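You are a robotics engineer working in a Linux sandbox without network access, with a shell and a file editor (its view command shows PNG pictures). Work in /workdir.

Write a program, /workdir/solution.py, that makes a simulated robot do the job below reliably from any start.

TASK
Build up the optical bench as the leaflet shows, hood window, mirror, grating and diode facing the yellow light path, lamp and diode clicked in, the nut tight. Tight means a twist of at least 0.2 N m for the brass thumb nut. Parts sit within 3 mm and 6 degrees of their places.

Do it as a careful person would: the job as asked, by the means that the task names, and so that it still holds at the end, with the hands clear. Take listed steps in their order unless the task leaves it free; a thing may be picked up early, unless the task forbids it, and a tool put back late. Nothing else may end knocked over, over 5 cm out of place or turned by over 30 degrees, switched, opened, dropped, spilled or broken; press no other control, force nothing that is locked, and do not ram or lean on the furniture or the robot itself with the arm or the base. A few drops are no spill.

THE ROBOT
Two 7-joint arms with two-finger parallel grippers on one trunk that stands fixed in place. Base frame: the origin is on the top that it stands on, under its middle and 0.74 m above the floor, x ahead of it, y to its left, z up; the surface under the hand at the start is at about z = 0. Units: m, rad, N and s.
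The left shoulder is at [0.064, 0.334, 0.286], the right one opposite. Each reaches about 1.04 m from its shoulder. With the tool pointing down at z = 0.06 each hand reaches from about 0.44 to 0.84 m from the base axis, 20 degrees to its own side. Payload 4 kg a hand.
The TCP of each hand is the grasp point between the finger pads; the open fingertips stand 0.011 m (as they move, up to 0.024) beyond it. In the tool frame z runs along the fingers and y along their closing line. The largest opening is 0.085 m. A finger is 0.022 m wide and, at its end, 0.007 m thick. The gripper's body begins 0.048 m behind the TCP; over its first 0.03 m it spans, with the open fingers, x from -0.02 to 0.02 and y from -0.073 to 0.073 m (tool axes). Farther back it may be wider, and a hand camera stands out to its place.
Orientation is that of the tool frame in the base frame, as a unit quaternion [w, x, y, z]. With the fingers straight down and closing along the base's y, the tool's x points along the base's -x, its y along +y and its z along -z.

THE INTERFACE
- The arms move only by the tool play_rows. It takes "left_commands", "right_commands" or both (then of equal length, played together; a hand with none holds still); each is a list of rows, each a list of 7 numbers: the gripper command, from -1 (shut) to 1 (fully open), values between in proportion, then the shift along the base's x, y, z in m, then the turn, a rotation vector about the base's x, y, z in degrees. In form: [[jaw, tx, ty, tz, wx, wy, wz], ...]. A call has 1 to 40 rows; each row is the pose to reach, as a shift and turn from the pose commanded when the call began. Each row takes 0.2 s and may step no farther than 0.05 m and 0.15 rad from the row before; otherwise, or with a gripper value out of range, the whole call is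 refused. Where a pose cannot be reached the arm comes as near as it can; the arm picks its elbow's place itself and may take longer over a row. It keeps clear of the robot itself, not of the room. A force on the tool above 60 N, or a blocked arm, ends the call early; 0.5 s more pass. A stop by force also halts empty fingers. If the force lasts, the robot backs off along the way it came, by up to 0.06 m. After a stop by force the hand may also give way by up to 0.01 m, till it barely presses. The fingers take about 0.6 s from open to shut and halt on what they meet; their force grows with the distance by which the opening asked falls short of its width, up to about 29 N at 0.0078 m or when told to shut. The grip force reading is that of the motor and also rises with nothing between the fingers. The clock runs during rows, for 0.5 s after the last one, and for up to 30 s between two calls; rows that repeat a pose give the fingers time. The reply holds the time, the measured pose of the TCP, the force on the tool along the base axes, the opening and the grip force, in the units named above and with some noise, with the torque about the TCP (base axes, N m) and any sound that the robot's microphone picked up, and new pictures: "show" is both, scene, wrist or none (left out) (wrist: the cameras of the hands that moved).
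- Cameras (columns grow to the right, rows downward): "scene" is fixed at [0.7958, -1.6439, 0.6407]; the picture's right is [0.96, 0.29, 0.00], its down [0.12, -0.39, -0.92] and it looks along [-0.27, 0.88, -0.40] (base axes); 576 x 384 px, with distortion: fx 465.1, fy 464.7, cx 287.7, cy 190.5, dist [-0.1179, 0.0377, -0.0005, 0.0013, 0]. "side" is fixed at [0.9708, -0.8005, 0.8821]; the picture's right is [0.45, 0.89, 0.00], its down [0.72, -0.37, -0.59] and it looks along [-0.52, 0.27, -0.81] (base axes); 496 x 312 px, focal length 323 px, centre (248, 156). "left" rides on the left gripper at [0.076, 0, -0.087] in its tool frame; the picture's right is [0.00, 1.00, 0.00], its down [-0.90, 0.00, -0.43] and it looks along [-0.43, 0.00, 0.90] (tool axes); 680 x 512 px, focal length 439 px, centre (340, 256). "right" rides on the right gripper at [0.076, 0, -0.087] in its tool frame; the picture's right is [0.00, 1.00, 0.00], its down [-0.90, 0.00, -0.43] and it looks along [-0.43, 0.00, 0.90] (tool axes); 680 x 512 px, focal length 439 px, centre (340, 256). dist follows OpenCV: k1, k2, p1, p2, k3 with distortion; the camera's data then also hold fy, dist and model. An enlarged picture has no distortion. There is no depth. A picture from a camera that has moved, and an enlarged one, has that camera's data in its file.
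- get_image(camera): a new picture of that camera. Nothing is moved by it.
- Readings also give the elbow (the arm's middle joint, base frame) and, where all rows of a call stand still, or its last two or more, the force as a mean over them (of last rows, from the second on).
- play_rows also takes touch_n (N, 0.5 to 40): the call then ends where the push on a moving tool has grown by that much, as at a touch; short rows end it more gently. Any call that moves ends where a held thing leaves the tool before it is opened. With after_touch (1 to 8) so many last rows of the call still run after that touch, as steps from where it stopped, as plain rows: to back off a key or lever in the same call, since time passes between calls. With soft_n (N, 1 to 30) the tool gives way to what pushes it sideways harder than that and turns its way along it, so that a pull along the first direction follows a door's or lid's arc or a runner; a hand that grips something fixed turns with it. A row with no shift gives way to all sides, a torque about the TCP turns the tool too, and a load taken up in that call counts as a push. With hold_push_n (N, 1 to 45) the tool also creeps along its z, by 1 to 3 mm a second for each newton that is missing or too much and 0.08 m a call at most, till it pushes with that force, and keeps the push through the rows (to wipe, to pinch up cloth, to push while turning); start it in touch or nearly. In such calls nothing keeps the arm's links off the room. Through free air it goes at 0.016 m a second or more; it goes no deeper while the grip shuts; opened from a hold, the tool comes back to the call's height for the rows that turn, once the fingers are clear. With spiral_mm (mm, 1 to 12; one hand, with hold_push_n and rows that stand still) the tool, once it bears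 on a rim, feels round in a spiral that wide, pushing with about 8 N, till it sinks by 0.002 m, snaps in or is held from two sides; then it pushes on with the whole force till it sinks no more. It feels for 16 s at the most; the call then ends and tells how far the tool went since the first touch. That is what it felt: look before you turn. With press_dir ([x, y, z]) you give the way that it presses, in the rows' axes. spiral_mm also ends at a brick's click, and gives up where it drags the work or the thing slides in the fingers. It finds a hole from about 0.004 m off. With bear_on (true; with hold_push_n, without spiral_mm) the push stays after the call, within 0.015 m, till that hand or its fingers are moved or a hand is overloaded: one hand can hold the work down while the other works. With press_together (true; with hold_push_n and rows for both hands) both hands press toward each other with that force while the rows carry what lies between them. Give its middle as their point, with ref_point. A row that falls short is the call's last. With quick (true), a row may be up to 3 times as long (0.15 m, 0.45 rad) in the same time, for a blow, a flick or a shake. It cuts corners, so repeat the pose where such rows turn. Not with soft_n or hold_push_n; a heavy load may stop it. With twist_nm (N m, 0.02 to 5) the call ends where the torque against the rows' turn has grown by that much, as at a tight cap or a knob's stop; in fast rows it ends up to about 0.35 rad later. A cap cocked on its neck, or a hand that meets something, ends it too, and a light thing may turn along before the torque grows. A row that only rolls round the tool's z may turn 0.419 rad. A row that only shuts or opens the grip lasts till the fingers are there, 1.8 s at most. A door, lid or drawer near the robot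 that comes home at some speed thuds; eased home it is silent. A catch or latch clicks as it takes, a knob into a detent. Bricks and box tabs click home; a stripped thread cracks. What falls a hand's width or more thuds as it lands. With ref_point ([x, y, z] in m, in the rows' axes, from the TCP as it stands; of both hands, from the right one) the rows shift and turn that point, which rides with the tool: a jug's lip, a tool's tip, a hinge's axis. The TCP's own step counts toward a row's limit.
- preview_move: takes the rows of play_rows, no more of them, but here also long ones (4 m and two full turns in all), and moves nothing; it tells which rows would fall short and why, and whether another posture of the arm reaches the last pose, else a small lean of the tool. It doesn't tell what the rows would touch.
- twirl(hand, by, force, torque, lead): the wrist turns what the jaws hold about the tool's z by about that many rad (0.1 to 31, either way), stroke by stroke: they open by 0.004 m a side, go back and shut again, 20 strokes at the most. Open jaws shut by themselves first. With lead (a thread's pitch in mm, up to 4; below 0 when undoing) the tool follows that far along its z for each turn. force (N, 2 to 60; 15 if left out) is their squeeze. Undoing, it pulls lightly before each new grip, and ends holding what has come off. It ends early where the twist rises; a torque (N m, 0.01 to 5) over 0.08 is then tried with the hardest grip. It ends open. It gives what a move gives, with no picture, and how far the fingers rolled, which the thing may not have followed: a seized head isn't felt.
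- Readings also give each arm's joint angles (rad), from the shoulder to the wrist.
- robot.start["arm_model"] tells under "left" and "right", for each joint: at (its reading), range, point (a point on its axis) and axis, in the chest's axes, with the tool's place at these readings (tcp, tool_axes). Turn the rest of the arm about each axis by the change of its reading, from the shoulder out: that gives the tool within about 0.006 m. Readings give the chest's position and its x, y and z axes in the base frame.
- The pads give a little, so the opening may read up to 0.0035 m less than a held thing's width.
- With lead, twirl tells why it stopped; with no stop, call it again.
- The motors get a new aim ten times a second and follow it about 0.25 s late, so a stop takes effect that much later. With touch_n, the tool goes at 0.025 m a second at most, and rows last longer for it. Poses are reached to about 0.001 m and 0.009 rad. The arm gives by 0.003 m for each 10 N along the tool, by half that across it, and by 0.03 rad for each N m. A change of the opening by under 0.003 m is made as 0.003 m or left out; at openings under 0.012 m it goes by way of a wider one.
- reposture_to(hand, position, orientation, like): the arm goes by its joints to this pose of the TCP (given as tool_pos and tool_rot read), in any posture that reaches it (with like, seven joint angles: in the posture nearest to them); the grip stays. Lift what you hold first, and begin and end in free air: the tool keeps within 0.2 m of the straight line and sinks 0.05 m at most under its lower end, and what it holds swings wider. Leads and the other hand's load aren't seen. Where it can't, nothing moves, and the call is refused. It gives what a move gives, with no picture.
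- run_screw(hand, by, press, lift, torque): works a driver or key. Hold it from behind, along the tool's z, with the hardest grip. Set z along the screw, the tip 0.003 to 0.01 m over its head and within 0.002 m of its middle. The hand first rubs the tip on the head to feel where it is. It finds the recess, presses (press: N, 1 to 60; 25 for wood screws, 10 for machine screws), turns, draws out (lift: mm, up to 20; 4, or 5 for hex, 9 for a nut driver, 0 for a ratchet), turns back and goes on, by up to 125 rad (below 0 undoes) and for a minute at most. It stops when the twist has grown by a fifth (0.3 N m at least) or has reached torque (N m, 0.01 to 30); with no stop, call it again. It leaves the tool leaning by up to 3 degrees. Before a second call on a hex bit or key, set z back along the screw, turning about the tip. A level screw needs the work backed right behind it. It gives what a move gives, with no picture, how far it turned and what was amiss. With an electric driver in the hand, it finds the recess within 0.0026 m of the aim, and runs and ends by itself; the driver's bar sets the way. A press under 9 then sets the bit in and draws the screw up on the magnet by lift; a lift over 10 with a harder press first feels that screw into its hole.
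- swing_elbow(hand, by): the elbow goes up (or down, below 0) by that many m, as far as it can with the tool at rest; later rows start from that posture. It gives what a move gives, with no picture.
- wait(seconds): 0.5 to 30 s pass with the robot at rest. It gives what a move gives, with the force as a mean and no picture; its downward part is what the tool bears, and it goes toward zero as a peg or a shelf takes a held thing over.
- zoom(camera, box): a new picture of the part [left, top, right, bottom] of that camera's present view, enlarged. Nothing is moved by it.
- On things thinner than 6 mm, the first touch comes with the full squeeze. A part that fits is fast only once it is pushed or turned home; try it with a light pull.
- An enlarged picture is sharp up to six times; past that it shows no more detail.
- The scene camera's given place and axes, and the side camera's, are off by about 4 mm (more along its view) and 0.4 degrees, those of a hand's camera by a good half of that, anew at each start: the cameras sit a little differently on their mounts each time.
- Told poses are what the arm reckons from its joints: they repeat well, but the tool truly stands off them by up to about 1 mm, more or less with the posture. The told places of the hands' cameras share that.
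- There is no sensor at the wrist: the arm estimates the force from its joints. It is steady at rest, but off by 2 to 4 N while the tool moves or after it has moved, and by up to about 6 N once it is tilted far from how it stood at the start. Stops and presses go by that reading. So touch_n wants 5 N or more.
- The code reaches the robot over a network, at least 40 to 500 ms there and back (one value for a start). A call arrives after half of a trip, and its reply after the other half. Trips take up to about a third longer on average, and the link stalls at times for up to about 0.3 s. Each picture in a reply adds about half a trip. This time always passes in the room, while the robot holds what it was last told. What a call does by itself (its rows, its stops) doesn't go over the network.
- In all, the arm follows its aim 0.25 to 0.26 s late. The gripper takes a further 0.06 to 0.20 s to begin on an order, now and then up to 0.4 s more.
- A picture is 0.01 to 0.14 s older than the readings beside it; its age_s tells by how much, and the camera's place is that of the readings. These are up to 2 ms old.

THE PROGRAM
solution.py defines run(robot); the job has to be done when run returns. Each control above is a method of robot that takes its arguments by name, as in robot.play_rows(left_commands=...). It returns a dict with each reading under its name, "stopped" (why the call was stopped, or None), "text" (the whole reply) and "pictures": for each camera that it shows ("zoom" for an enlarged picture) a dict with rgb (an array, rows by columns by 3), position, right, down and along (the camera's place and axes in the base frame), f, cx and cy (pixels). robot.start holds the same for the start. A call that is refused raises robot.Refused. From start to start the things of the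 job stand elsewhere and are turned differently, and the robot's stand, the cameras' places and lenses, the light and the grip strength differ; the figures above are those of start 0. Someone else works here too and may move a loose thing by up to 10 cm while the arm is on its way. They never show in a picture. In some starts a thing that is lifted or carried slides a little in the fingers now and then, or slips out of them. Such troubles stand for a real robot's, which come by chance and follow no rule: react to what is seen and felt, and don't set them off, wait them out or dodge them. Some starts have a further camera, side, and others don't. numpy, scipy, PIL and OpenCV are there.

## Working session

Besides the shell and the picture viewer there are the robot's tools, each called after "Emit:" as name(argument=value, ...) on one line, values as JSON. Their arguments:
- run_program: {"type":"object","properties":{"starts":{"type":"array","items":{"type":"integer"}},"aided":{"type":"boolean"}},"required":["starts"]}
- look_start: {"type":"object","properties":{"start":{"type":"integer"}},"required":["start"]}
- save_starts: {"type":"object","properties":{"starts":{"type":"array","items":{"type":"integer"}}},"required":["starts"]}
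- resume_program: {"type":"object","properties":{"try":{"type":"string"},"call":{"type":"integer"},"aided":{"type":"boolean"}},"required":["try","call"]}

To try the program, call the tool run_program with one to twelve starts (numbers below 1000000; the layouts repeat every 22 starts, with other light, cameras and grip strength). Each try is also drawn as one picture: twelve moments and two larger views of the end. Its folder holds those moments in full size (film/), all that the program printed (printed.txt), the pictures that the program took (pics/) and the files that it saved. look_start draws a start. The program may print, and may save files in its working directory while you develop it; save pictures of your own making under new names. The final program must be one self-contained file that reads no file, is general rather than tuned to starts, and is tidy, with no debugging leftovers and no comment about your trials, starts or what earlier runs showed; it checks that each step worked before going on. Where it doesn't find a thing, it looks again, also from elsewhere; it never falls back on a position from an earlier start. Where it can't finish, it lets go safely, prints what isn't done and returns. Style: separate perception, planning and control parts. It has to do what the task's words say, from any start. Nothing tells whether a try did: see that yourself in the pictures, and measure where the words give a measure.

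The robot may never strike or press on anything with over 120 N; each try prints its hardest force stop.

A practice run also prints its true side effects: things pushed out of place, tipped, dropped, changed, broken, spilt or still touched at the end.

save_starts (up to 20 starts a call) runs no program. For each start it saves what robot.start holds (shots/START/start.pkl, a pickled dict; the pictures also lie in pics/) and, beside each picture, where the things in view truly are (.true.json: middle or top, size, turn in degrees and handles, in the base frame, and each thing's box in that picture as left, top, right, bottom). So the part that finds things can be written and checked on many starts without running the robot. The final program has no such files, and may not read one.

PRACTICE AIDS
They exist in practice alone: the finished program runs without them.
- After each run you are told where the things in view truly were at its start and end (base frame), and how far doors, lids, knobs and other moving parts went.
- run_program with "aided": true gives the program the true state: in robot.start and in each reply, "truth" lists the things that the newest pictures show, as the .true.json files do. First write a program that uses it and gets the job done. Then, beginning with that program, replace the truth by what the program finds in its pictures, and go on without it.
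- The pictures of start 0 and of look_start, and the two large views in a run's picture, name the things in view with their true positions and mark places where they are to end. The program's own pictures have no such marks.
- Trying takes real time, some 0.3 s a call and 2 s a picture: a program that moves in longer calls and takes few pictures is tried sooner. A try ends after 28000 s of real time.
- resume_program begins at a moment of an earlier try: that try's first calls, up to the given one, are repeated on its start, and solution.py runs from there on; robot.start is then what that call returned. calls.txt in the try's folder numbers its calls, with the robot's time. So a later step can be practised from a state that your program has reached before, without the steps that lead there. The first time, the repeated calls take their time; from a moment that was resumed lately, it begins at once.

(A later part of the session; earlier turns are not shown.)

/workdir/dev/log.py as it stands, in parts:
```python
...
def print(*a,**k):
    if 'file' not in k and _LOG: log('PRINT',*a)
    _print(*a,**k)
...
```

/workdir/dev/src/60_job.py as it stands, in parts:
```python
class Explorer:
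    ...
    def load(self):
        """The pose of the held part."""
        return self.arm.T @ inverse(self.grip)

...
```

View /workdir/runs/026_start63/film.png

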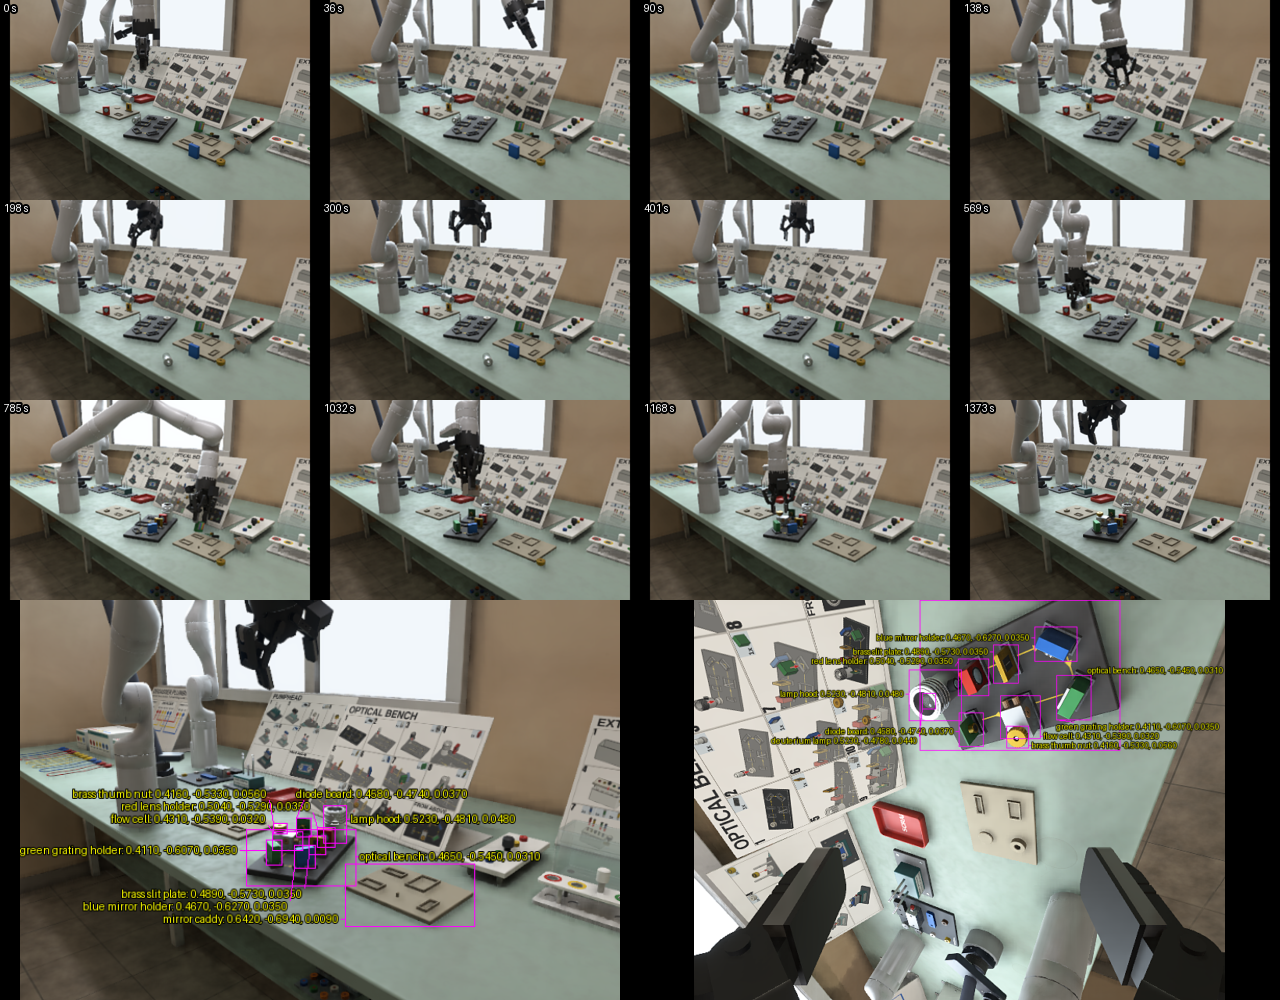

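```bash
cd /workdir; cat > /tmp/cal2.py <<'EOF'
import pickle,glob,os,numpy as np
from scipy.spatial.transform import Rotation
np.set_printoptions(precision=2,suppress=True,linewidth=200)
A=[]
for r in sorted(glob.glob('/workdir/runs/02[156789]*/state')+glob.glob('/workdir/runs/01[78]*/state')):
    fs=sorted(os.listdir(r),key=lambda f:int(f[:-4]))
    if len(fs)<30: continue
    ds=[pickle.load(open(r+'/'+f,'rb')) for f in fs[8:]]
    d=ds[-1]; c=d['camera']; bz=np.median([x['bench'][2,3] for x in ds])*1e3
    A.append((c['shift'][2]*1e3,bz))
    print(r.split('/')[3],d['side'][0],'shift',c['shift']*1e3,np.degrees(Rotation.from_matrix(c['turn']).as_rotvec()),'bz %.1f'%bz,'err',c['error'][:3,3]*1e3,np.degrees(Rotation.from_matrix(c['error'][:3,:3]).as_rotvec()),c.get('bias',np.zeros(0))*1e3)
A=np.array(A); print(np.corrcoef(A.T),np.polyfit(*A.T,1),A.std(0),(A[:,1]-A[:,0]).std())
EOF
python3 /tmp/cal2.py
```

```text
017_start30 r shift [ 0.97  0.28 -0.03] [-0.05 -0.02  0.  ] bz 0.1 err [ 1.95 -2.87  4.61] [-0.1  -0.41  0.05] []
017_start32 r shift [-1.13 -0.   -0.02] [-0.02 -0.02 -0.08] bz 0.4 err [ 0.08 -0.49  1.96] [ 0.14  0.21 -0.25] []
017_start35 l shift [ 0.01 -0.36  0.13] [ 0.05  0.   -0.  ] bz -0.7 err [ 1.1  -0.16  3.15] [-0.22  0.11  0.13] []
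017_start37 r shift [ 0.92 -0.64 -0.03] [0.   0.09 0.06] bz -0.9 err [-1.73 -4.51  5.1 ] [ 0.1   0.29 -0.17] []
017_start38 l shift [0.48 0.02 0.17] [ 0.05 -0.02 -0.04] bz -0.5 err [ 1.6  -2.23  0.72] [-0.18  0.17  0.07] []
017_start46 r shift [-0.65  1.08 -0.08] [ 0.07 -0.01  0.  ] bz -0.3 err [-1.72 -2.72  0.71] [ 0.01 -0.08 -0.09] []
017_start47 r shift [ 0.55 -0.82 -0.07] [0.   0.01 0.02] bz 0.1 err [ 0.96 -0.77  0.68] [ 0.1  -0.12  0.08] []
017_start51 r shift [-0.97 -0.26 -0.09] [ 0.01  0.03 -0.05] bz 0.5 err [-3.43  0.88 -0.27] [-0.01 -0.02  0.27] []
018_start31 r shift [-1.01  0.84 -0.01] [ 0.04 -0.02 -0.05] bz -0.1 err [0.57 2.02 0.42] [ 0.07  0.16 -0.05] []
018_start33 r shift [-0.49 -0.7  -0.01] [-0.05 -0.05  0.01] bz -0.8 err [ 1.45 -3.3   1.52] [-0.26  0.01  0.3 ] []
018_start34 r shift [-1.16 -0.37  0.01] [-0.08  0.06 -0.08] bz -0.7 err [-0.45 -2.08 -1.22] [-0.08 -0.15 -0.11] []
018_start36 r shift [ 0.31  1.12 -0.03] [ 0.01  0.02 -0.  ] bz -0.7 err [ 1.44 -0.47  0.75] [-0.11 -0.21  0.25] []
018_start39 r shift [-0.22 -1.   -0.02] [ 0.01  0.03 -0.01] bz -0.1 err [-1.09  0.5  -0.12] [ 0.18  0.04 -0.01] []
018_start40 r shift [-1.01 -0.56  0.  ] [-0.   -0.08  0.01] bz -0.5 err [ 0.78 -0.66 -2.37] [-0.22  0.18 -0.  ] []
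018_start41 r shift [-0.89 -0.5  -0.01] [-0.06  0.01  0.06] bz 0.5 err [-0.51  0.11  3.52] [ 0.06 -0.13 -0.45] []
018_start59 r shift [-0.96  0.39 -0.03] [0.05 0.   0.05] bz 0.4 err [ 0.29  2.58 -0.82] [-0.11 -0.19  0.05] []
021_start42 r shift [-0.29  0.95 -0.02] [-0.03 -0.02  0.05] bz 0.3 err [0.4  0.1  0.29] [-0.07 -0.02 -0.11] []
021_start43 r shift [-0.7   0.75 -0.02] [ 0.05 -0.05 -0.  ] bz -0.1 err [-0.51 -1.19  1.74] [-0.01  0.09 -0.03] []
021_start44 r shift [-0.1  -1.33 -0.01] [ 0.06 -0.04 -0.02] bz -0.1 err [-1.21  0.2  -0.97] [-0.29 -0.09 -0.11] []
021_start45 r shift [0.31 0.75 0.01] [-0.03  0.05  0.04] bz 0.1 err [-3.17  0.52 -1.09] [ 0.01  0.16 -0.02] []
021_start48 r shift [-1.28  0.31 -0.05] [ 0.07 -0.09 -0.03] bz -0.2 err [ 0.43  0.53 -3.19] [-0.24 -0.15  0.05] []
021_start49 r shift [-0.12  0.94 -0.05] [0.13 0.08 0.08] bz -0.6 err [-0.3  -1.8  -0.67] [ 0.07 -0.19 -0.  ] []
021_start50 r shift [-0.21 -0.85  0.01] [-0.03 -0.01 -0.01] bz 0.1 err [1.48 0.99 2.3 ] [ 0.16 -0.18 -0.17] []
021_start54 r shift [-0.32  0.89 -0.01] [0.01 0.03 0.08] bz 0.4 err [-0.92  0.02  0.62] [-0.27  0.19 -0.33] []
025_start52 r shift [ 0.93 -0.65 -0.04] [ 0.01 -0.07 -0.05] bz 0.9 err [-0.95  0.66  0.56] [ 0.13 -0.13 -0.16] []
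025_start53 r shift [-0.14  1.12 -0.03] [-0.01  0.02 -0.09] bz 0.7 err [-4.59  1.9  -0.06] [0.22 0.56 0.02] []
025_start57 l shift [ 0.07 -0.33  0.18] [-0.01  0.03 -0.03] bz 0.4 err [ 2.83 -1.89  3.69] [-0.28 -0.61  0.05] []
025_start60 l shift [0.11 0.24 0.1 ] [ 0.14  0.07 -0.1 ] bz 0.2 err [-3.7  -0.67  0.66] [ 0.23  0.4  -0.06] []
025_start68 r shift [ 1.01 -0.32  0.01] [-0.01 -0.    0.01] bz 0.1 err [ 2.39 -0.5   0.39] [ 0.01  0.24 -0.02] []
025_start69 r shift [ 0.03 -0.85 -0.03] [-0.03 -0.02  0.07] bz -0.8 err [-2.16 -3.13  2.42] [0.07 0.06 0.13] []
025_start73 r shift [-0.83  0.72 -0.  ] [ 0.06 -0.03 -0.03] bz 0.4 err [ 1.41 -0.39 -0.82] [ 0.1  -0.02  0.13] []
025_start81 r shift [ 0.22 -0.82 -0.03] [-0.   -0.03 -0.05] bz 0.0 err [ 2.41 -0.83 -0.81] [-0.1   0.04  0.04] []
026_start53 r shift [-0.13  1.19 -0.06] [-0.03  0.02 -0.07] bz -0.3 err [0.17 1.36 0.9 ] [0.15 0.08 0.11] [-0.   -0.13 -2.79 -0.41  4.58 -1.62 -0.14]
026_start55 r shift [ 0.   -1.16 -0.02] [-0.02  0.06 -0.05] bz -0.3 err [ 0.14 -0.41  3.27] [-0.09  0.06 -0.09] [ 0.    1.34 -1.57  0.18  0.11 -0.    0.36]
026_start56 r shift [ 0.4   0.97 -0.01] [-0.11 -0.08 -0.09] bz 0.1 err [-0.15  0.46  0.7 ] [ 0.05  0.08 -0.04] [ 0.   -2.2   1.19  2.63  0.03 -1.63  0.08]
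026_start57 l shift [ 0.11 -0.37  0.17] [ 0.01  0.02 -0.02] bz -0.8 err [-0.97 -3.38  4.37] [-0.45 -0.14  0.09] [-0.   -0.19 -0.25  2.38  0.91  0.11 -0.  ]
026_start58 r shift [-1.31  0.35 -0.08] [-0.03  0.02  0.  ] bz -0.1 err [0.18 0.5  2.92] [-0.38 -0.03 -0.21] [-0.    0.58 -0.28  0.81 -0.28 -1.05  0.29]
026_start61 r shift [-0.41  1.08 -0.05] [ 0.02 -0.04 -0.04] bz 0.4 err [1.09 0.52 0.3 ] [0.15 0.06 0.04] [ 0.    0.07  0.13 -0.43 -0.12  0.42 -0.09]
026_start62 r shift [0.99 0.78 0.04] [ 0.01 -0.09  0.05] bz 0.2 err [-1.69 -2.96  1.85] [ 0.03 -0.06  0.06] [ 0.   -0.27 -0.32  0.02  0.09  0.35 -0.22]
026_start63 r shift [-1.12 -0.33 -0.09] [-0.05 -0.01 -0.01] bz -1.9 err [-1.32  1.73 -0.64] [-0.03 -0.05  0.03] [-0.    4.72  1.05 -1.17 -0.03 -0.36  0.26]
[[ 1.   -0.03]
 [-0.03  1.  ]] [-0.27 -0.11] [0.07 0.54] 0.5426601246782148
```

```bash
cd /workdir && cp -r dev/src dev/src_026 2>/dev/null; ls dev dev/src; wc -l dev/src/*.py; cat dev/src/32_bench.py
```

```text
dev:
build.py
cal
data.py
dims.py
fitbench.py
fitdims.py
fitparts.py
init.pkl
initparts.py
lg.sh
lib.py
log.py
mont.py
mounts.pkl
off.py
old_view.py
ortho.py
replay.py
show.py
src
src_016
src_017
src_018
src_021
src_025
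src_026
x1.py
x2.py
x3.py
x4.py
x5.py
x6.py
x7.py
xkin.py
xlib.py

dev/src:
00_head.py
10_shape.py
20_things.py
22_parts.py
30_view.py
32_bench.py
34_search.py
36_space.py
38_scene.py
40_limb.py
42_grasp.py
44_plan.py
50_arm.py
60_job.py
   127 dev/src/00_head.py
   213 dev/src/10_shape.py
   191 dev/src/20_things.py
    47 dev/src/22_parts.py
   313 dev/src/30_view.py
    71 dev/src/32_bench.py
   195 dev/src/34_search.py
    69 dev/src/36_space.py
   205 dev/src/38_scene.py
   105 dev/src/40_limb.py
   142 dev/src/42_grasp.py
   352 dev/src/44_plan.py
   106 dev/src/50_arm.py
   519 dev/src/60_job.py
  2655 total


def overhead(view, image, cells, shape):
    """An image as seen from straight above on a grid of points, and where the view shows them."""
    uv, _ = view.project(cells)
    shown = sample(view.past_hand.astype(np.uint8), uv) > 0
    return sample(image, uv).reshape(shape + image.shape[2:]), shown.reshape(shape)


def best_rectangles(evidence, size, cell, count):
    """The likeliest places (x, y in cells, yaw) of a rectangle in a map that is 1 on it and -1 off it."""
    reach = int((np.hypot(*size) / 2 + 0.02) / cell)
    offsets = grid(*[np.arange(-reach, reach + 1) * cell] * 2)
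    yaws, scores = np.radians(np.arange(0, 180, 4)), []
    for yaw in yaws:
        outside = (np.abs(offsets @ about(2, yaw)[:2, :2]) - np.array(size) / 2).max(1).reshape(2 * reach + 1, -1)
        template = np.where(outside < 0, np.where(outside > -0.016, 1, 0.4), -1.0 * (outside < 0.016))
        scores.append(cv2.filter2D(evidence.astype(np.float32), -1, template / np.abs(template).sum(),
                                   borderType=cv2.BORDER_CONSTANT))
    score, turn = np.max(scores, 0), np.argmax(scores, 0)
    peaks = np.argwhere(score == ndimage.maximum_filter(score, reach))
    peaks = peaks[np.argsort(-score[tuple(peaks.T)])[:count]]
    return [(i, j, yaws[turn[i, j]]) for i, j in peaks if score[i, j] > 0.3]


FLAT, UPRIGHT = np.eye(6)[:, [0, 1, 5]], np.eye(6)[:, [0, 1, 2, 5]]


def fit_flat(shape, places, views):
    """Fits a plate at places (middle, yaw), either way round: the share of its edges that is seen, it, its pose."""
    T = np.array([pose(about(2, yaw + flip), middle * (1, 1, 0)) for middle, yaw in places for flip in (0, np.pi)])
    T = fit(shape, T, views, np.array([5, 4, 3, 2, 1.5, 1]) * MM, freedom=FLAT)
    found, due = edge_support(shape, T, views, 1.2 * MM)
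    share = found / (due + 0.3 * shape.length @ shape.weight)
    return share.max(), shape, T[share.argmax()]


def find_bench(view):
    """The bench's pose if the view shows it: a dark grey plate with the right edges."""
    cell, eye, along = 4 * MM, pos(view.T), view.T[:3, 2]
    middle = eye - along * eye[2] / min(along[2], -0.5)
    steps = np.arange(-0.6, 0.6, cell)
    cells = grid(middle[0] + steps, middle[1] + steps, [PLATE * MM])
    rgb, shown = overhead(view, cv2.medianBlur(view.rgb, 5), cells, (len(steps),) * 2)
    logs = np.log(rgb + 4.0)
    is_plate = (np.ptp(logs, axis=-1) < 0.2) & (rgb.max(-1) < 0.68 * np.percentile(view.rgb.max(-1), 80))
    places = best_rectangles(np.where(is_plate, 1, -1) * shown, (0.23, 0.136), cell, 3)
    if not places:
        return 0.0, None
    return fit_flat(BENCH, [(cells[i * len(steps) + j], yaw) for i, j, yaw in places], [view])[::2]


def calibrate(camera, views, bench):
    """Finds the bench's pose together with the way that the camera really sits on the tool and the joints' biases."""
    prior = np.diag(1 / np.array([1, 1, 1 * MM, 1] + [3 * MM] * 3 + [0.01] * 3 + [0.0025] * 7) ** 2)
    for slack in np.array([4, 4, 3, 3, 2, 2, 1, 1, 0.7, 0.5, 0.5, 0.4]) * MM:
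        state = np.concatenate([[0, 0, bench[2, 3], 0], pos(camera.error), spin_of(rot(camera.error)), camera.bias])
        H, pull = prior.copy(), -prior @ state
        for view in views:
            trace, eye, (places, axes) = Trace(BENCH, bench[None], view, slack), view.T, view.joints
            J = np.hstack([trace.push, cross(trace.points - pos(bench), trace.push)[:, 2:],
                           -trace.push @ rot(eye), -cross(trace.points - pos(eye), trace.push) @ rot(eye),
                           -dot(cross(trace.points[:, None] - places, trace.push[:, None]), axes)])
            weighted = 0.2 * trace.trust()[:, None] * J
            H, pull = H + weighted.T @ J, pull + weighted.T @ trace.offset
        step = np.linalg.solve(H, pull)
        bench = shifted(turned(bench, step[3] * Z, pos(bench)), step[:3])
        camera.error, camera.bias = camera.error @ pose(spin(step[7:10]), step[4:7]), camera.bias + step[10:]
    for view in views:
        vars(view).pop("past_hand", None)
    return bench
```

```bash
cd /workdir && cat dev/src/34_search.py dev/src/38_scene.py; cat dev/off.py; cat /tmp/t1.py
```

```text
def find_caddies(views, centre):
    """The caddies that the views show near a place, as (shape, pose)."""
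    cell, steps = 4 * MM, np.arange(-0.6, 0.6, 4 * MM)
    cells = grid(centre[0] + steps, centre[1] + steps, [8 * MM])
    votes, seen = np.zeros((2, len(steps), len(steps)))
    for view in views:
        tone, shown = overhead(view, np.float32(view.has("tan")) - view.has("table"), cells, votes.shape)
        votes, seen = votes + tone * shown, seen + np.abs(tone) * shown
    places = best_rectangles(votes / (seen + 0.5), (0.17, 0.13), cell, 3)
    found = []
    for i, j, yaw in places:
        place = np.array([centre[0] + steps[i], centre[1] + steps[j], 0])
        share, shape, T = max((fit_flat(shape, [(place, yaw)], best_views(views, place, 0.1)) for shape in CADDIES),
                              key=lambda result: result[0])
        if share > 0.3:
            found.append((shape, T))
    return found


def best_views(views, place, reach, count=4):
    """Sharp views from different sides that show the place, with some bare ground round it."""
    ring = place + reach * np.vstack([heading(np.arange(24) * np.pi / 12) * r for r in (0.7, 1.1, 1.5)])
    worth = np.zeros(len(views))
    for k, view in enumerate(views):
        uv, depth, shown = view.shows(np.vstack([place, ring]))
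        bare = np.isin(view.labels_at(uv[shown]), [LABELS.index(name) for name in GROUND])
        if shown[0]:
            worth[k] = min(bare.mean() + 0.02, 0.4) * np.sqrt(shown.mean() * min(view.f / depth[0], 2500))
    ways, chosen = unit([pos(view.T) - place for view in views]), []
    floor = 0.12 * worth.max(initial=0)
    while len(chosen) < count and worth.max(initial=0) > floor:
        chosen.append(worth.argmax())
        worth *= np.minimum(1, 0.3 + 1.5 * np.linalg.norm(ways - ways[chosen[-1]], axis=1))
        worth[chosen[-1]] = 0
    return [views[k] for k in chosen]


def likely_places(labels, views, centre, span, known):
    """Places near a centre where the views agree on a small unknown thing with these labels, the likeliest first."""
    steps = np.arange(-span, span, 6 * MM)
    cells = grid(centre[0] + steps, centre[1] + steps, np.array([8, 16, 24, 34, 46, 64]) * MM)
    votes, seen = np.zeros((2, len(cells)))
    for view in views:
        uv, scale = view.project(cells)[0], MM * view.f / view.project(centre)[1]
        explained = view.explained(known)
        openness = np.clip(2.5 * blurred(explained, 90 * scale) - 0.5, 0, 1) * view.past_hand
        votes += sample(openness * blurred(view.has(*labels) * (1 - explained) - 0.4 * view.has(*GROUND), 14 * scale), uv)
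        seen += sample(np.maximum(openness, np.float32(0.3) * view.past_hand), uv)
    score = ndimage.gaussian_filter(np.maximum(votes / (seen + 1), 0).reshape(len(steps), len(steps), -1), 0.8)
    peaks = np.flatnonzero((score == ndimage.maximum_filter(score, (5, 5, 9))) & (score > 0.05))
    return cells[peaks[np.argsort(-score.ravel()[peaks])]]


def colour_match(shape, T, views, others=(), samples=None):
    """How well the views' labels go with the shape at each pose; 1 if they all do.

    With a number of samples it is a quick guess, which takes no account of what is hidden.
    """
    pick = shape.order[:samples or 500]
    points, normals, areas = shape.points[pick], shape.normals[pick], shape.areas[pick]
    world, total = carry(T, points), np.zeros(len(T))
    for view in views:
        way = unit(carry(inverse(T), pos(view.T)[None]) - shape.middle)[:, 0]
        facing = way @ normals.T
        owner, index = np.nonzero(facing > 0)
        if samples:
            uv, shown = view.project(world[owner, index])[0], True
        else:
            uv, _, shown = view.shows(world[owner, index], others)
            shown[shown] = ~shape.hides(points[index[shown]], way[owner[shown]])
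        colours = shape.colours[pick][index]
        reflected = 2 * facing[owner, index] * (rot(T)[:, 2] @ normals.T)[owner, index] - dot(rot(T)[:, 2], way)[owner]
        colours[(colours == COLOURS.index("metal")) & (reflected < 0)] = COLOURS.index("mirroring")
        agreement = AGREEMENT[colours, view.labels_at(uv)]
        total += np.bincount(owner, shown * agreement * areas[index] * facing[owner, index], len(T))
    return total / (len(views) * areas.sum() / 4)


def sunk(shape, T, others):
    """How deep the shape would stand in the table or in the bench's plate at each pose."""
    corners = carry(T, shape.corners)
    levels = sum(PLATE * MM * (np.abs(carry(inverse(at), corners)[..., :2]) < (0.112, 0.065)).all(-1)
                 for other, at in others if other is BENCH)
    return (levels - corners[..., 2]).max(-1)


def merit(shape, T, views, others=(), slack=0.8 * MM):
    """How well the views bear out the shape at each pose, by its edges and by its colours, and how well it can be there."""
    found, due = edge_support(shape, T, views, slack, others)
    usual = 0.4 * len(views) * shape.length @ shape.weight
    return (1.5 * (found - 0.15 * due) / (0.5 * due + 0.5 * usual) + 0.5 * colour_match(shape, T, views, others)
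            - 40 * np.maximum(sunk(shape, T, others) - 1.5 * MM, 0))


def lowest(shape, T):
    return (rot(T)[..., 2, :] @ shape.corners.T).min(-1) + T[..., 2, 3]


def distinct(part, T, count, angle):
    """The first few of the poses that differ from each other by more than an angle or a few millimetres."""
    centres, kept = carry(T, part.shape.middle[None])[:, 0], []
    for k in range(len(T)):
        turns = angle_between(rot(T[kept])[:, None], rot(T[k] @ part.twins)).min(1)
        if not ((turns < angle) & (np.linalg.norm(centres[kept] - centres[k], axis=1) < angle * 0.02)).any():
            kept.append(k)
            if len(kept) == count:
                break
    return T[kept]


FLIPS = pose(Rotation.create_group("O").as_matrix())


def turned_over(part, T):
    """The poses that a part could be mistaken for: quarter turns about its own middle or axis."""
    spins = pose(about(2, np.arange(12) * np.pi / 6)) if part is HOOD else FLIPS[:0]
    middle = part.shape.middle * (Z if part is HOOD else 1)
    turns = np.concatenate([FLIPS, spins, spins @ pose(about(0, np.pi))])
    return T @ pose(t=middle) @ turns @ pose(t=-middle)


def laid_flat(shape, T):
    """The poses turned so that their most upright axis is upright, standing on the table or on a caddy."""
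    up = rot(T)[np.arange(len(T)), :, np.abs(rot(T)[:, 2]).argmax(1)]
    up = up * np.sign(up[:, 2:])
    T = turned(T, unit(cross(up, Z)) * np.arccos(np.minimum(up[:, 2:], 1)), carry(T, shape.middle[None])[:, 0])
    low = lowest(shape, T)
    return shifted(T, (8 * MM * (low > 4 * MM) - low)[:, None] * Z)


def is_flat(shape, T):
    """Whether poses are such as laid_flat gives."""
    return (np.abs(rot(T)[..., 2, :]).max(-1) > 1 - 1e-9) & (np.abs(np.abs(lowest(shape, T) - 4 * MM) - 4 * MM) < 1e-6)


def jittered(shape, T, size, rng):
    """The poses moved at random by about so much."""
    centres = carry(T, shape.middle[None])[:, 0]
    turns, shifts = (rng.normal(0, spread, centres.shape) for spread in (0.6 * size / shape.reach, 0.7 * size))
    return shifted(turned(T, turns, centres), shifts)


def refine(part, T, views, others=(), slacks=(2.5, 1.5, 1)):
    """Fits the poses to the views; returns them and their merits, the best first.  Lying flat counts a little."""
    shape, slacks = part.shape, np.array(slacks) * MM
    T = fit(shape, T, views, slacks, others)
    flat = laid_flat(shape, T)
    flat = flat[np.abs(carry(flat, shape.corners) - carry(T, shape.corners)).max((1, 2)) < 6 * MM]
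    if len(flat):
        T = np.concatenate([fit(shape, distinct(part, flat, 12, 0.1), views, slacks[1:], others, freedom=FLAT), T])
    worth = merit(shape, T, views, others, slacks[-1]) + 0.04 * is_flat(shape, T)
    order = np.argsort(-worth)
    return T[order], worth[order]


def guesses(part, place, views, level):
    """Poses near a place, on ground of about this level, whose colours go with the views, found by random climbing."""
    shape, rng, count = part.shape, np.random.default_rng(1), 120 if part.is_round else 500
    R = Rotation.random(count, rng).as_matrix()
    R[::2] = about(2, rng.uniform(0, 2 * np.pi, count // 2)) @ rot(FLIPS[rng.integers(24, size=count // 2)])
    T = pose(R, place + rng.normal(0, 8 * MM, (count, 3)) - R @ shape.middle)
    T = shifted(T, (level + rng.uniform(0, 10 * MM, count) - lowest(shape, T))[:, None] * Z)
    worth = np.full(count, -np.inf)
    for size in np.geomspace(8 * MM, 1.5 * MM, 15):
        trial = jittered(shape, T, size, rng)
        low = lowest(shape, trial)
        astray = np.maximum(-low, 0) + np.maximum(low - level - 0.012, 0)
        gain = colour_match(shape, trial, views, samples=110) - 25 * astray
        T[gain > worth], worth = trial[gain > worth], np.maximum(gain, worth)
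    return distinct(part, T[np.argsort(-worth)], 14 if part.is_round else 36, 0.35)


def search(part, T, views, others):
    """The poses of a part that the views bear out best, and their merits, starting from rough poses."""
    shape, rng = part.shape, np.random.default_rng(2)
    T, worth = refine(part, fit(shape, T, views, np.array([4, 3]) * MM, stride=2), views)
    if worth[0] < 0.45 * part.faint:
        return T, worth
    T, _ = refine(part, distinct(part, np.concatenate([T[:3], turned_over(part, T[0])]), 50, 0.15), views)
    T = distinct(part, T, 4, 0.15)
    T, _ = refine(part, np.concatenate([T, jittered(shape, T[[0, 0, 1 % len(T)] * 7], 4 * MM, rng)]), views)
    return refine(part, distinct(part, T, 5, 0.15), views, others, (1.5, 1, 0.8))


def overflow(part, T, views, known):
    """The share of a thin band round the part's outline that has its labels too, and is no known thing."""
    shares = []
    for view in views:
        scale = MM * view.f / view.project(pos(T))[1]
        away = cv2.distanceTransform(np.uint8(1 - view.outline([(part.shape, T)])), cv2.DIST_L2, 3) / scale
        band = (away > 3) & (away < 8) & view.past_hand
        shares.append((view.has(*part.labels) & (view.explained(known) == 0))[band].sum() / (band.sum() + 1))
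    return np.median(shares)


def information(R, shifts, turns):
    """The information matrix of a motion with these spreads along and about the axes R."""
    axes = np.kron(np.eye(2), R)
    return axes @ np.diag(1 / np.array([*shifts, *turns]) ** 2) @ axes.T


def settle_depth(T, expected, place, eye, loose):
    """Moves a pose along the line of sight, of which one view tells little.

    The spot that is expected at a place is taken to be there, or to have moved along the loose ones of the base axes.
    """
    ray, slip = unit(place - eye), carry(T @ inverse(expected), place[None])[0] - place
    weights = ray / (0.5 * MM + 2 * np.linalg.norm(cross(slip, ray)) * loose) ** 2
    return shifted(T, -ray * (weights @ slip) / (weights @ ray + 1 / (4 * MM) ** 2))


CLOSE = np.array([3, 2, 1.3, 0.8, 0.5, 0.4]) * MM


class Scene:
    """What is known of the things on the table.

    lost:    the places round which parts of unknown pose were last
    unsure:  the parts that lie on their faces, so that it can't be seen which way up they are
    fast:    the parts that have been clicked in or screwed down
    """

    def __init__(self, centre):
        self.bench, self.caddies, self.relief = None, [], Relief(centre)
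        self.poses, self.lost, self.unsure, self.fast = {}, {}, set(), set()

    def things(self, but=None):
        """The known things as (shape, pose)."""
        bench = [] if self.bench is None else [(BENCH, self.bench)]
        return bench + self.caddies + [(part.shape, T) for part, T in self.poses.items() if part is not but]

    def middle(self, part):
        return carry(self.poses[part], part.shape.middle[None])[0]

    def is_over_bench(self, place, margin=0.0):
        return (np.abs(carry(inverse(self.bench), place[None])[0, :2]) - margin < (0.115, 0.068)).all()

    def misfit(self, part):
        """The shift of a part's middle from its seat, in the seat's frame, and the angle by which it is turned."""
        T = inverse(self.bench @ part.seat) @ self.poses[part]
        angle = np.arccos(np.clip(T[2, 2], -1, 1)) if part.is_round else angle_between(rot(T), rot(part.twins)).min()
        return carry(T, part.shape.middle[None])[0] - part.shape.middle, angle

    def is_seated(self, part, degrees=4.5):
        if part not in self.poses:
            return False
        shift, angle = self.misfit(part)
        return np.linalg.norm(shift) < 2.2 * MM and angle < np.radians(degrees)

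    def is_started(self, part):
        """Whether a part stands in or on its seat, if not all the way down."""
        if part not in self.poses:
            return False
        shift, angle = self.misfit(part)
        return np.hypot(*shift[:2]) < 4 * MM and abs(shift[2]) < part.entry - 2.5 * MM and angle < np.radians(12)

    def carve(self, views):
        for view in views:
            self.relief.carve(view, self.things())

    def take_stock(self, views, parts, centre, span):
        """Looks for parts in the views, and clears the space that these see through."""
        self.carve(views)
        for part in parts:
            self.find(part, views, centre, span)
        self.carve(views)

    def renew(self, views, parts):
        """Maps the table anew from views of all of it.  Parts that are still where they were need no search."""
        centre = pos(self.bench) + PLATE * MM * Z
        self.relief, self.caddies = Relief(centre), find_caddies(views, centre)
        for part in list(self.poses):
            if not (self.is_started(part) or self.follow(part, best_views(views, self.middle(part), 0.04))):
                del self.poses[part]
        self.take_stock(views, [part for part in parts if part not in self.poses], centre, 0.52)

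    def has_changed(self, views):
        """Whether the views show that the bench or a caddy is no longer where it was."""
        others = [(part.shape, T) for part, T in self.poses.items()]
        plates = [(BENCH, self.bench), *self.caddies]
        supports = (edge_support(shape, T[None], views, 1.2 * MM, others) for shape, T in plates)
        return any(due > 0.5 and found < 0.2 * due for found, due in supports)

    def find(self, part, views, centre, span):
        """Looks for a part in the views, within a span of the centre and in its seat; tells whether it is found."""
        self.poses.pop(part, None)
        known, best = self.things(), part.faint
        places = likely_places(part.labels, views, centre, span, known)
        places = places[np.argsort(np.arange(len(places)) + 8 * self.relief.under(places, self.relief.bulky))]
        for k, place in enumerate([carry(self.bench @ part.seat, part.shape.middle[None])[0], *places[:16]]):
            chosen = best_views(views, place, 0.04 if k else 0.09)
            if len(chosen) < 2:
                continue
            T, worth = (search(part, guesses(part, place, chosen, PLATE * MM * self.is_over_bench(place)), chosen, known)
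                        if k else self.seat_fits(part, chosen, known, 0.8 * MM))
            credit = worth[0] - overflow(part, T[0], chosen, known) if worth[0] > (best if k else part.enough) else 0
            if credit > best:
                best, self.poses[part] = credit, T[0]
            if best > 1.4 * part.faint and k:
                break
        self.unsure.discard(part)
        if part in self.poses and part in (MIRROR, GRATING) and self.poses[part][2, 0] < -0.7:
            self.unsure.add(part)
        return part in self.poses

    def seat_fits(self, part, views, known, slack):
        """Fits of a part that stands upright in or over its seat, any way round, and their merits, the best first."""
        count = 12 if part is HOOD else 1 + (len(part.twins) == 1)
        seats = self.bench @ part.seat @ pose(about(2, np.arange(count) * 2 * np.pi / count))
        seats = shifted(seats[:, None], np.outer(np.arange(0, min(part.entry, 0.012), 2 * MM), Z)).reshape(-1, 4, 4)
        prior = seats, information(np.eye(3), (MM, MM, 4 * MM), (1, 1, 0.3))
        T = fit(part.shape, seats, views, CLOSE[1:], known, freedom=UPRIGHT, prior=prior)
        worth = merit(part.shape, T, views, known, slack)
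        return T[np.argsort(-worth)], -np.sort(-worth)

    def follow(self, part, views, any_way=False):
        """Fits a part anew in close views, if asked also other ways round.

        Gives the fit's merit as a multiple of what is enough, or 0 if the part is no longer about where it was.
        """
        known, rng, expected = self.things(but=part), np.random.default_rng(3), self.poses[part]
        starts = np.concatenate([expected[None], jittered(part.shape, np.tile(expected, (11, 1, 1)), 2 * MM, rng)])
        prior, slacks = (expected, information(np.eye(3), [2.5 * MM] * 3, [0.12] * 3)), (0.8, 0.6, 0.5 + 0.2 * any_way)
        T = fit(part.shape, starts, views, CLOSE[:4], known, prior=prior)
        fits = [(0.03, *refine(part, distinct(part, T, 8, 0.03), views, known, slacks))]
        if any_way:
            fits.append((0, *refine(part, search(part, expected[None], views, known)[0][:3], views, known, slacks)))
        if len(views) > 1 and np.hypot(*self.misfit(part)[0][:2]) < 0.012:
            fits.append((0.5 if part in self.fast else 0.12, *self.seat_fits(part, views, known, slacks[-1] * MM)))
        _, (T, *_), (worth, *_) = max(fits, key=lambda result: result[0] + result[2][0])
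        if worth < (1.1 if len(views) == 1 else 0.8) * part.enough:
            return 0
        is_vague = len(views) == 1 and not is_flat(part.shape, T)
        self.poses[part] = settle_depth(T, expected, self.middle(part), pos(views[0].T), X + Y) if is_vague else T
        return worth / part.enough

    def lose(self, part, place):
        """Notes that a part is only known to be somewhere round a place."""
        self.poses.pop(part, None)
        self.lost[part] = np.array([place[0], place[1], 0.015])

    def follow_held(self, part, tool, grip, view):
        """The tool's pose in the frame of the part that it holds; None if the view doesn't show it there."""
        shape, expected, known = part.shape, tool @ inverse(grip), self.things(but=part)
        pivot = pos(tool) + 0.016 * rot(tool)[:, 2]
        moves = grid([0, -0.15, 0.15, -0.35, 0.35], [0, -4 * MM, 4 * MM], [0, -4 * MM, 4 * MM])
        starts = shifted(turned(expected, moves[:, :1] * rot(tool)[:, 1], pivot), moves[:, 1:] @ rot(tool)[:, ::2].T)
        prior = expected, information(rot(tool), (4 * MM, 0.4 * MM, 4 * MM), (0.03, 0.25, 0.05))
        free = fit(shape, distinct(part, fit(shape, starts, [view], CLOSE[:3], known, 2, prior=prior), 20, 0.03),
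                   [view], CLOSE[2:], known, prior=prior)
        T = np.concatenate([fit(shape, starts[:9], [view], CLOSE, known, freedom=np.eye(6)[:, :3], prior=prior), free])
        worth = merit(shape, T, [view], known, 0.5 * MM) * np.where(np.arange(len(T)) < 9, 1.1, 1)
        worth -= 3 * np.linalg.norm(carry(T, shape.corners) - carry(expected, shape.corners), axis=-1).mean(1)
        if worth.max() < 0.5 * part.enough:
            return None
        return inverse(settle_depth(T[worth.argmax()], expected, pivot, pos(view.T), Z)) @ tool

    def follow_bench(self, views):
        """Fits the bench anew in close views; tells whether it is still about where it was."""
        others = [(part.shape, T) for part, T in self.poses.items()]
        prior = self.bench, information(np.eye(3), (3 * MM, 3 * MM, 0.5 * MM), (1, 1, 0.02))
        starts = shifted(self.bench, grid([0, -3 * MM, 3 * MM], [0, -3 * MM, 3 * MM], [0]))
        T = fit(BENCH, starts, views, CLOSE[1:], others, freedom=UPRIGHT, prior=prior)
        found, due = edge_support(BENCH, T, views, 0.5 * MM, others)
        share = found / (due + 0.02)
        if share.max() > 0.3:
            self.move_bench(T[share.argmax()])
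        return share.max() > 0.3

    def find_bench_again(self, views):
        """Looks for the bench in views of the whole table; tells whether it is found."""
        close = best_views(views, pos(self.bench), 0.1)
        if close and self.follow_bench(close):
            return True
        share, bench = max(map(find_bench, views), key=lambda found: found[0], default=(0, None))
        if share > 0.2:
            self.move_bench(fit(BENCH, bench[None], views, CLOSE, freedom=FLAT)[0])
        return share > 0.2

    def move_bench(self, T):
        for part in self.poses:
            if self.is_over_bench(self.middle(part)):
                self.poses[part] = T @ inverse(self.bench) @ self.poses[part]
        self.bench = T

    def gaps(self, centres, radii, but=None, table=True, doubt=0.0):
        """How far balls stand off the table and off all that stands on it.  The relief may be too large by the doubt."""
        shape, centres = centres.shape[:-1], centres.reshape(-1, 3)
        radii = np.broadcast_to(radii, shape).ravel()
        gaps = np.minimum(centres[:, 2] if table else 1.0, self.relief.under(centres, self.relief.walls))
        near = np.flatnonzero(centres[:, 2] < Relief.TOP + 0.1)
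        gaps[near] = np.minimum(gaps[near], self.relief.field.at(centres[near]) + doubt)
        low = np.flatnonzero(centres[:, 2] - radii < 0.12)
        for thing, T in self.things(but):
            offsets = centres[low] - carry(T, thing.middle[None])
            near = low[dot(offsets, offsets) < (thing.reach + radii[low] + 0.03) ** 2]
            gaps[near] = np.minimum(gaps[near], thing.field.at((centres[near] - pos(T)) @ rot(T)))
        return (gaps - radii).reshape(shape)
exec(open('/workdir/dev/data.py').read())
exec(open('/workdir/dev/log.py').read().replace("_LOG=None","_LOG=sys.stdout").replace("os.makedirs('dbg',exist_ok=True); cv2.imwrite('dbg/","os.makedirs('/tmp/dbg',exist_ok=True); cv2.imwrite('/tmp/dbg/"))
_dump=lambda *a,**k:None
print=_print
def relief_map(sc,marks=(),k=5,out='/tmp/a.png'):
    rel=sc.relief; h=rel.heights
    im=cv2.applyColorMap(np.uint8(np.clip(np.sqrt(h/0.29),0,1)*255),cv2.COLORMAP_TURBO); im[h==0]=(235,235,235); im[(h==0)&(rel.table>0)]=(200,230,200); im[rel.walls==0]=(0,0,60)
    im=cv2.resize(im,None,fx=k,fy=k,interpolation=cv2.INTER_NEAREST)
    px=lambda P:(((P[...,:2]-rel.origin[:2])/rel.CELL+.5)*k)[...,::-1].round().astype(np.int32)
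    for shape,T in sc.things(): cv2.polylines(im,[cv2.convexHull(px(carry(T,shape.corners)))],True,(0,0,0),1)
    for p in marks: cv2.circle(im,tuple(px(np.asarray(p))),4,(255,0,255),-1)
    return im[::-1,::-1]
exec(open('/workdir/dev/off.py').read())
run='025_start53'
job,_=restore(None,run,61); arm=job.arm; cam=arm.camera
recs=_records(f'/workdir/runs/{run}/record.pkl'); next(recs); V={}
for i,(name,kw,r) in enumerate(recs,1):
    if i>70: break
    if isinstance(r,str): continue
    if name in('zoom','get_image'): V[i]=arm.view(list(_unpack(r)['pictures'].values())[0])
    elif arm.side+'_tool_pos' in r: Arm.note.__wrapped__(arm,r)
cam.error=np.eye(4); sc=job.scene
ov=[v for i,v in V.items() if i<=29]; close=[V[64],V[66],V[68]]
t=time.time(); B=calibrate(cam,ov,sc.bench); print(time.time()-t,pos(cam.error)*1e3,np.degrees(spin_of(rot(cam.error))),cam.bias*1e3,pos(B)*1e3)
t=time.time(); B=calibrate(cam,ov+close,B); print(time.time()-t,pos(cam.error)*1e3,np.degrees(spin_of(rot(cam.error))),cam.bias*1e3,pos(B)*1e3)
sc.bench=B; sc.poses[LAMP]=shifted(B@LAMP.seat,-.006*Z)
print(sc.follow(LAMP,close,any_way=True))
print(sc.find(LAMP,close,pos(B@LAMP.seat),.13))
```

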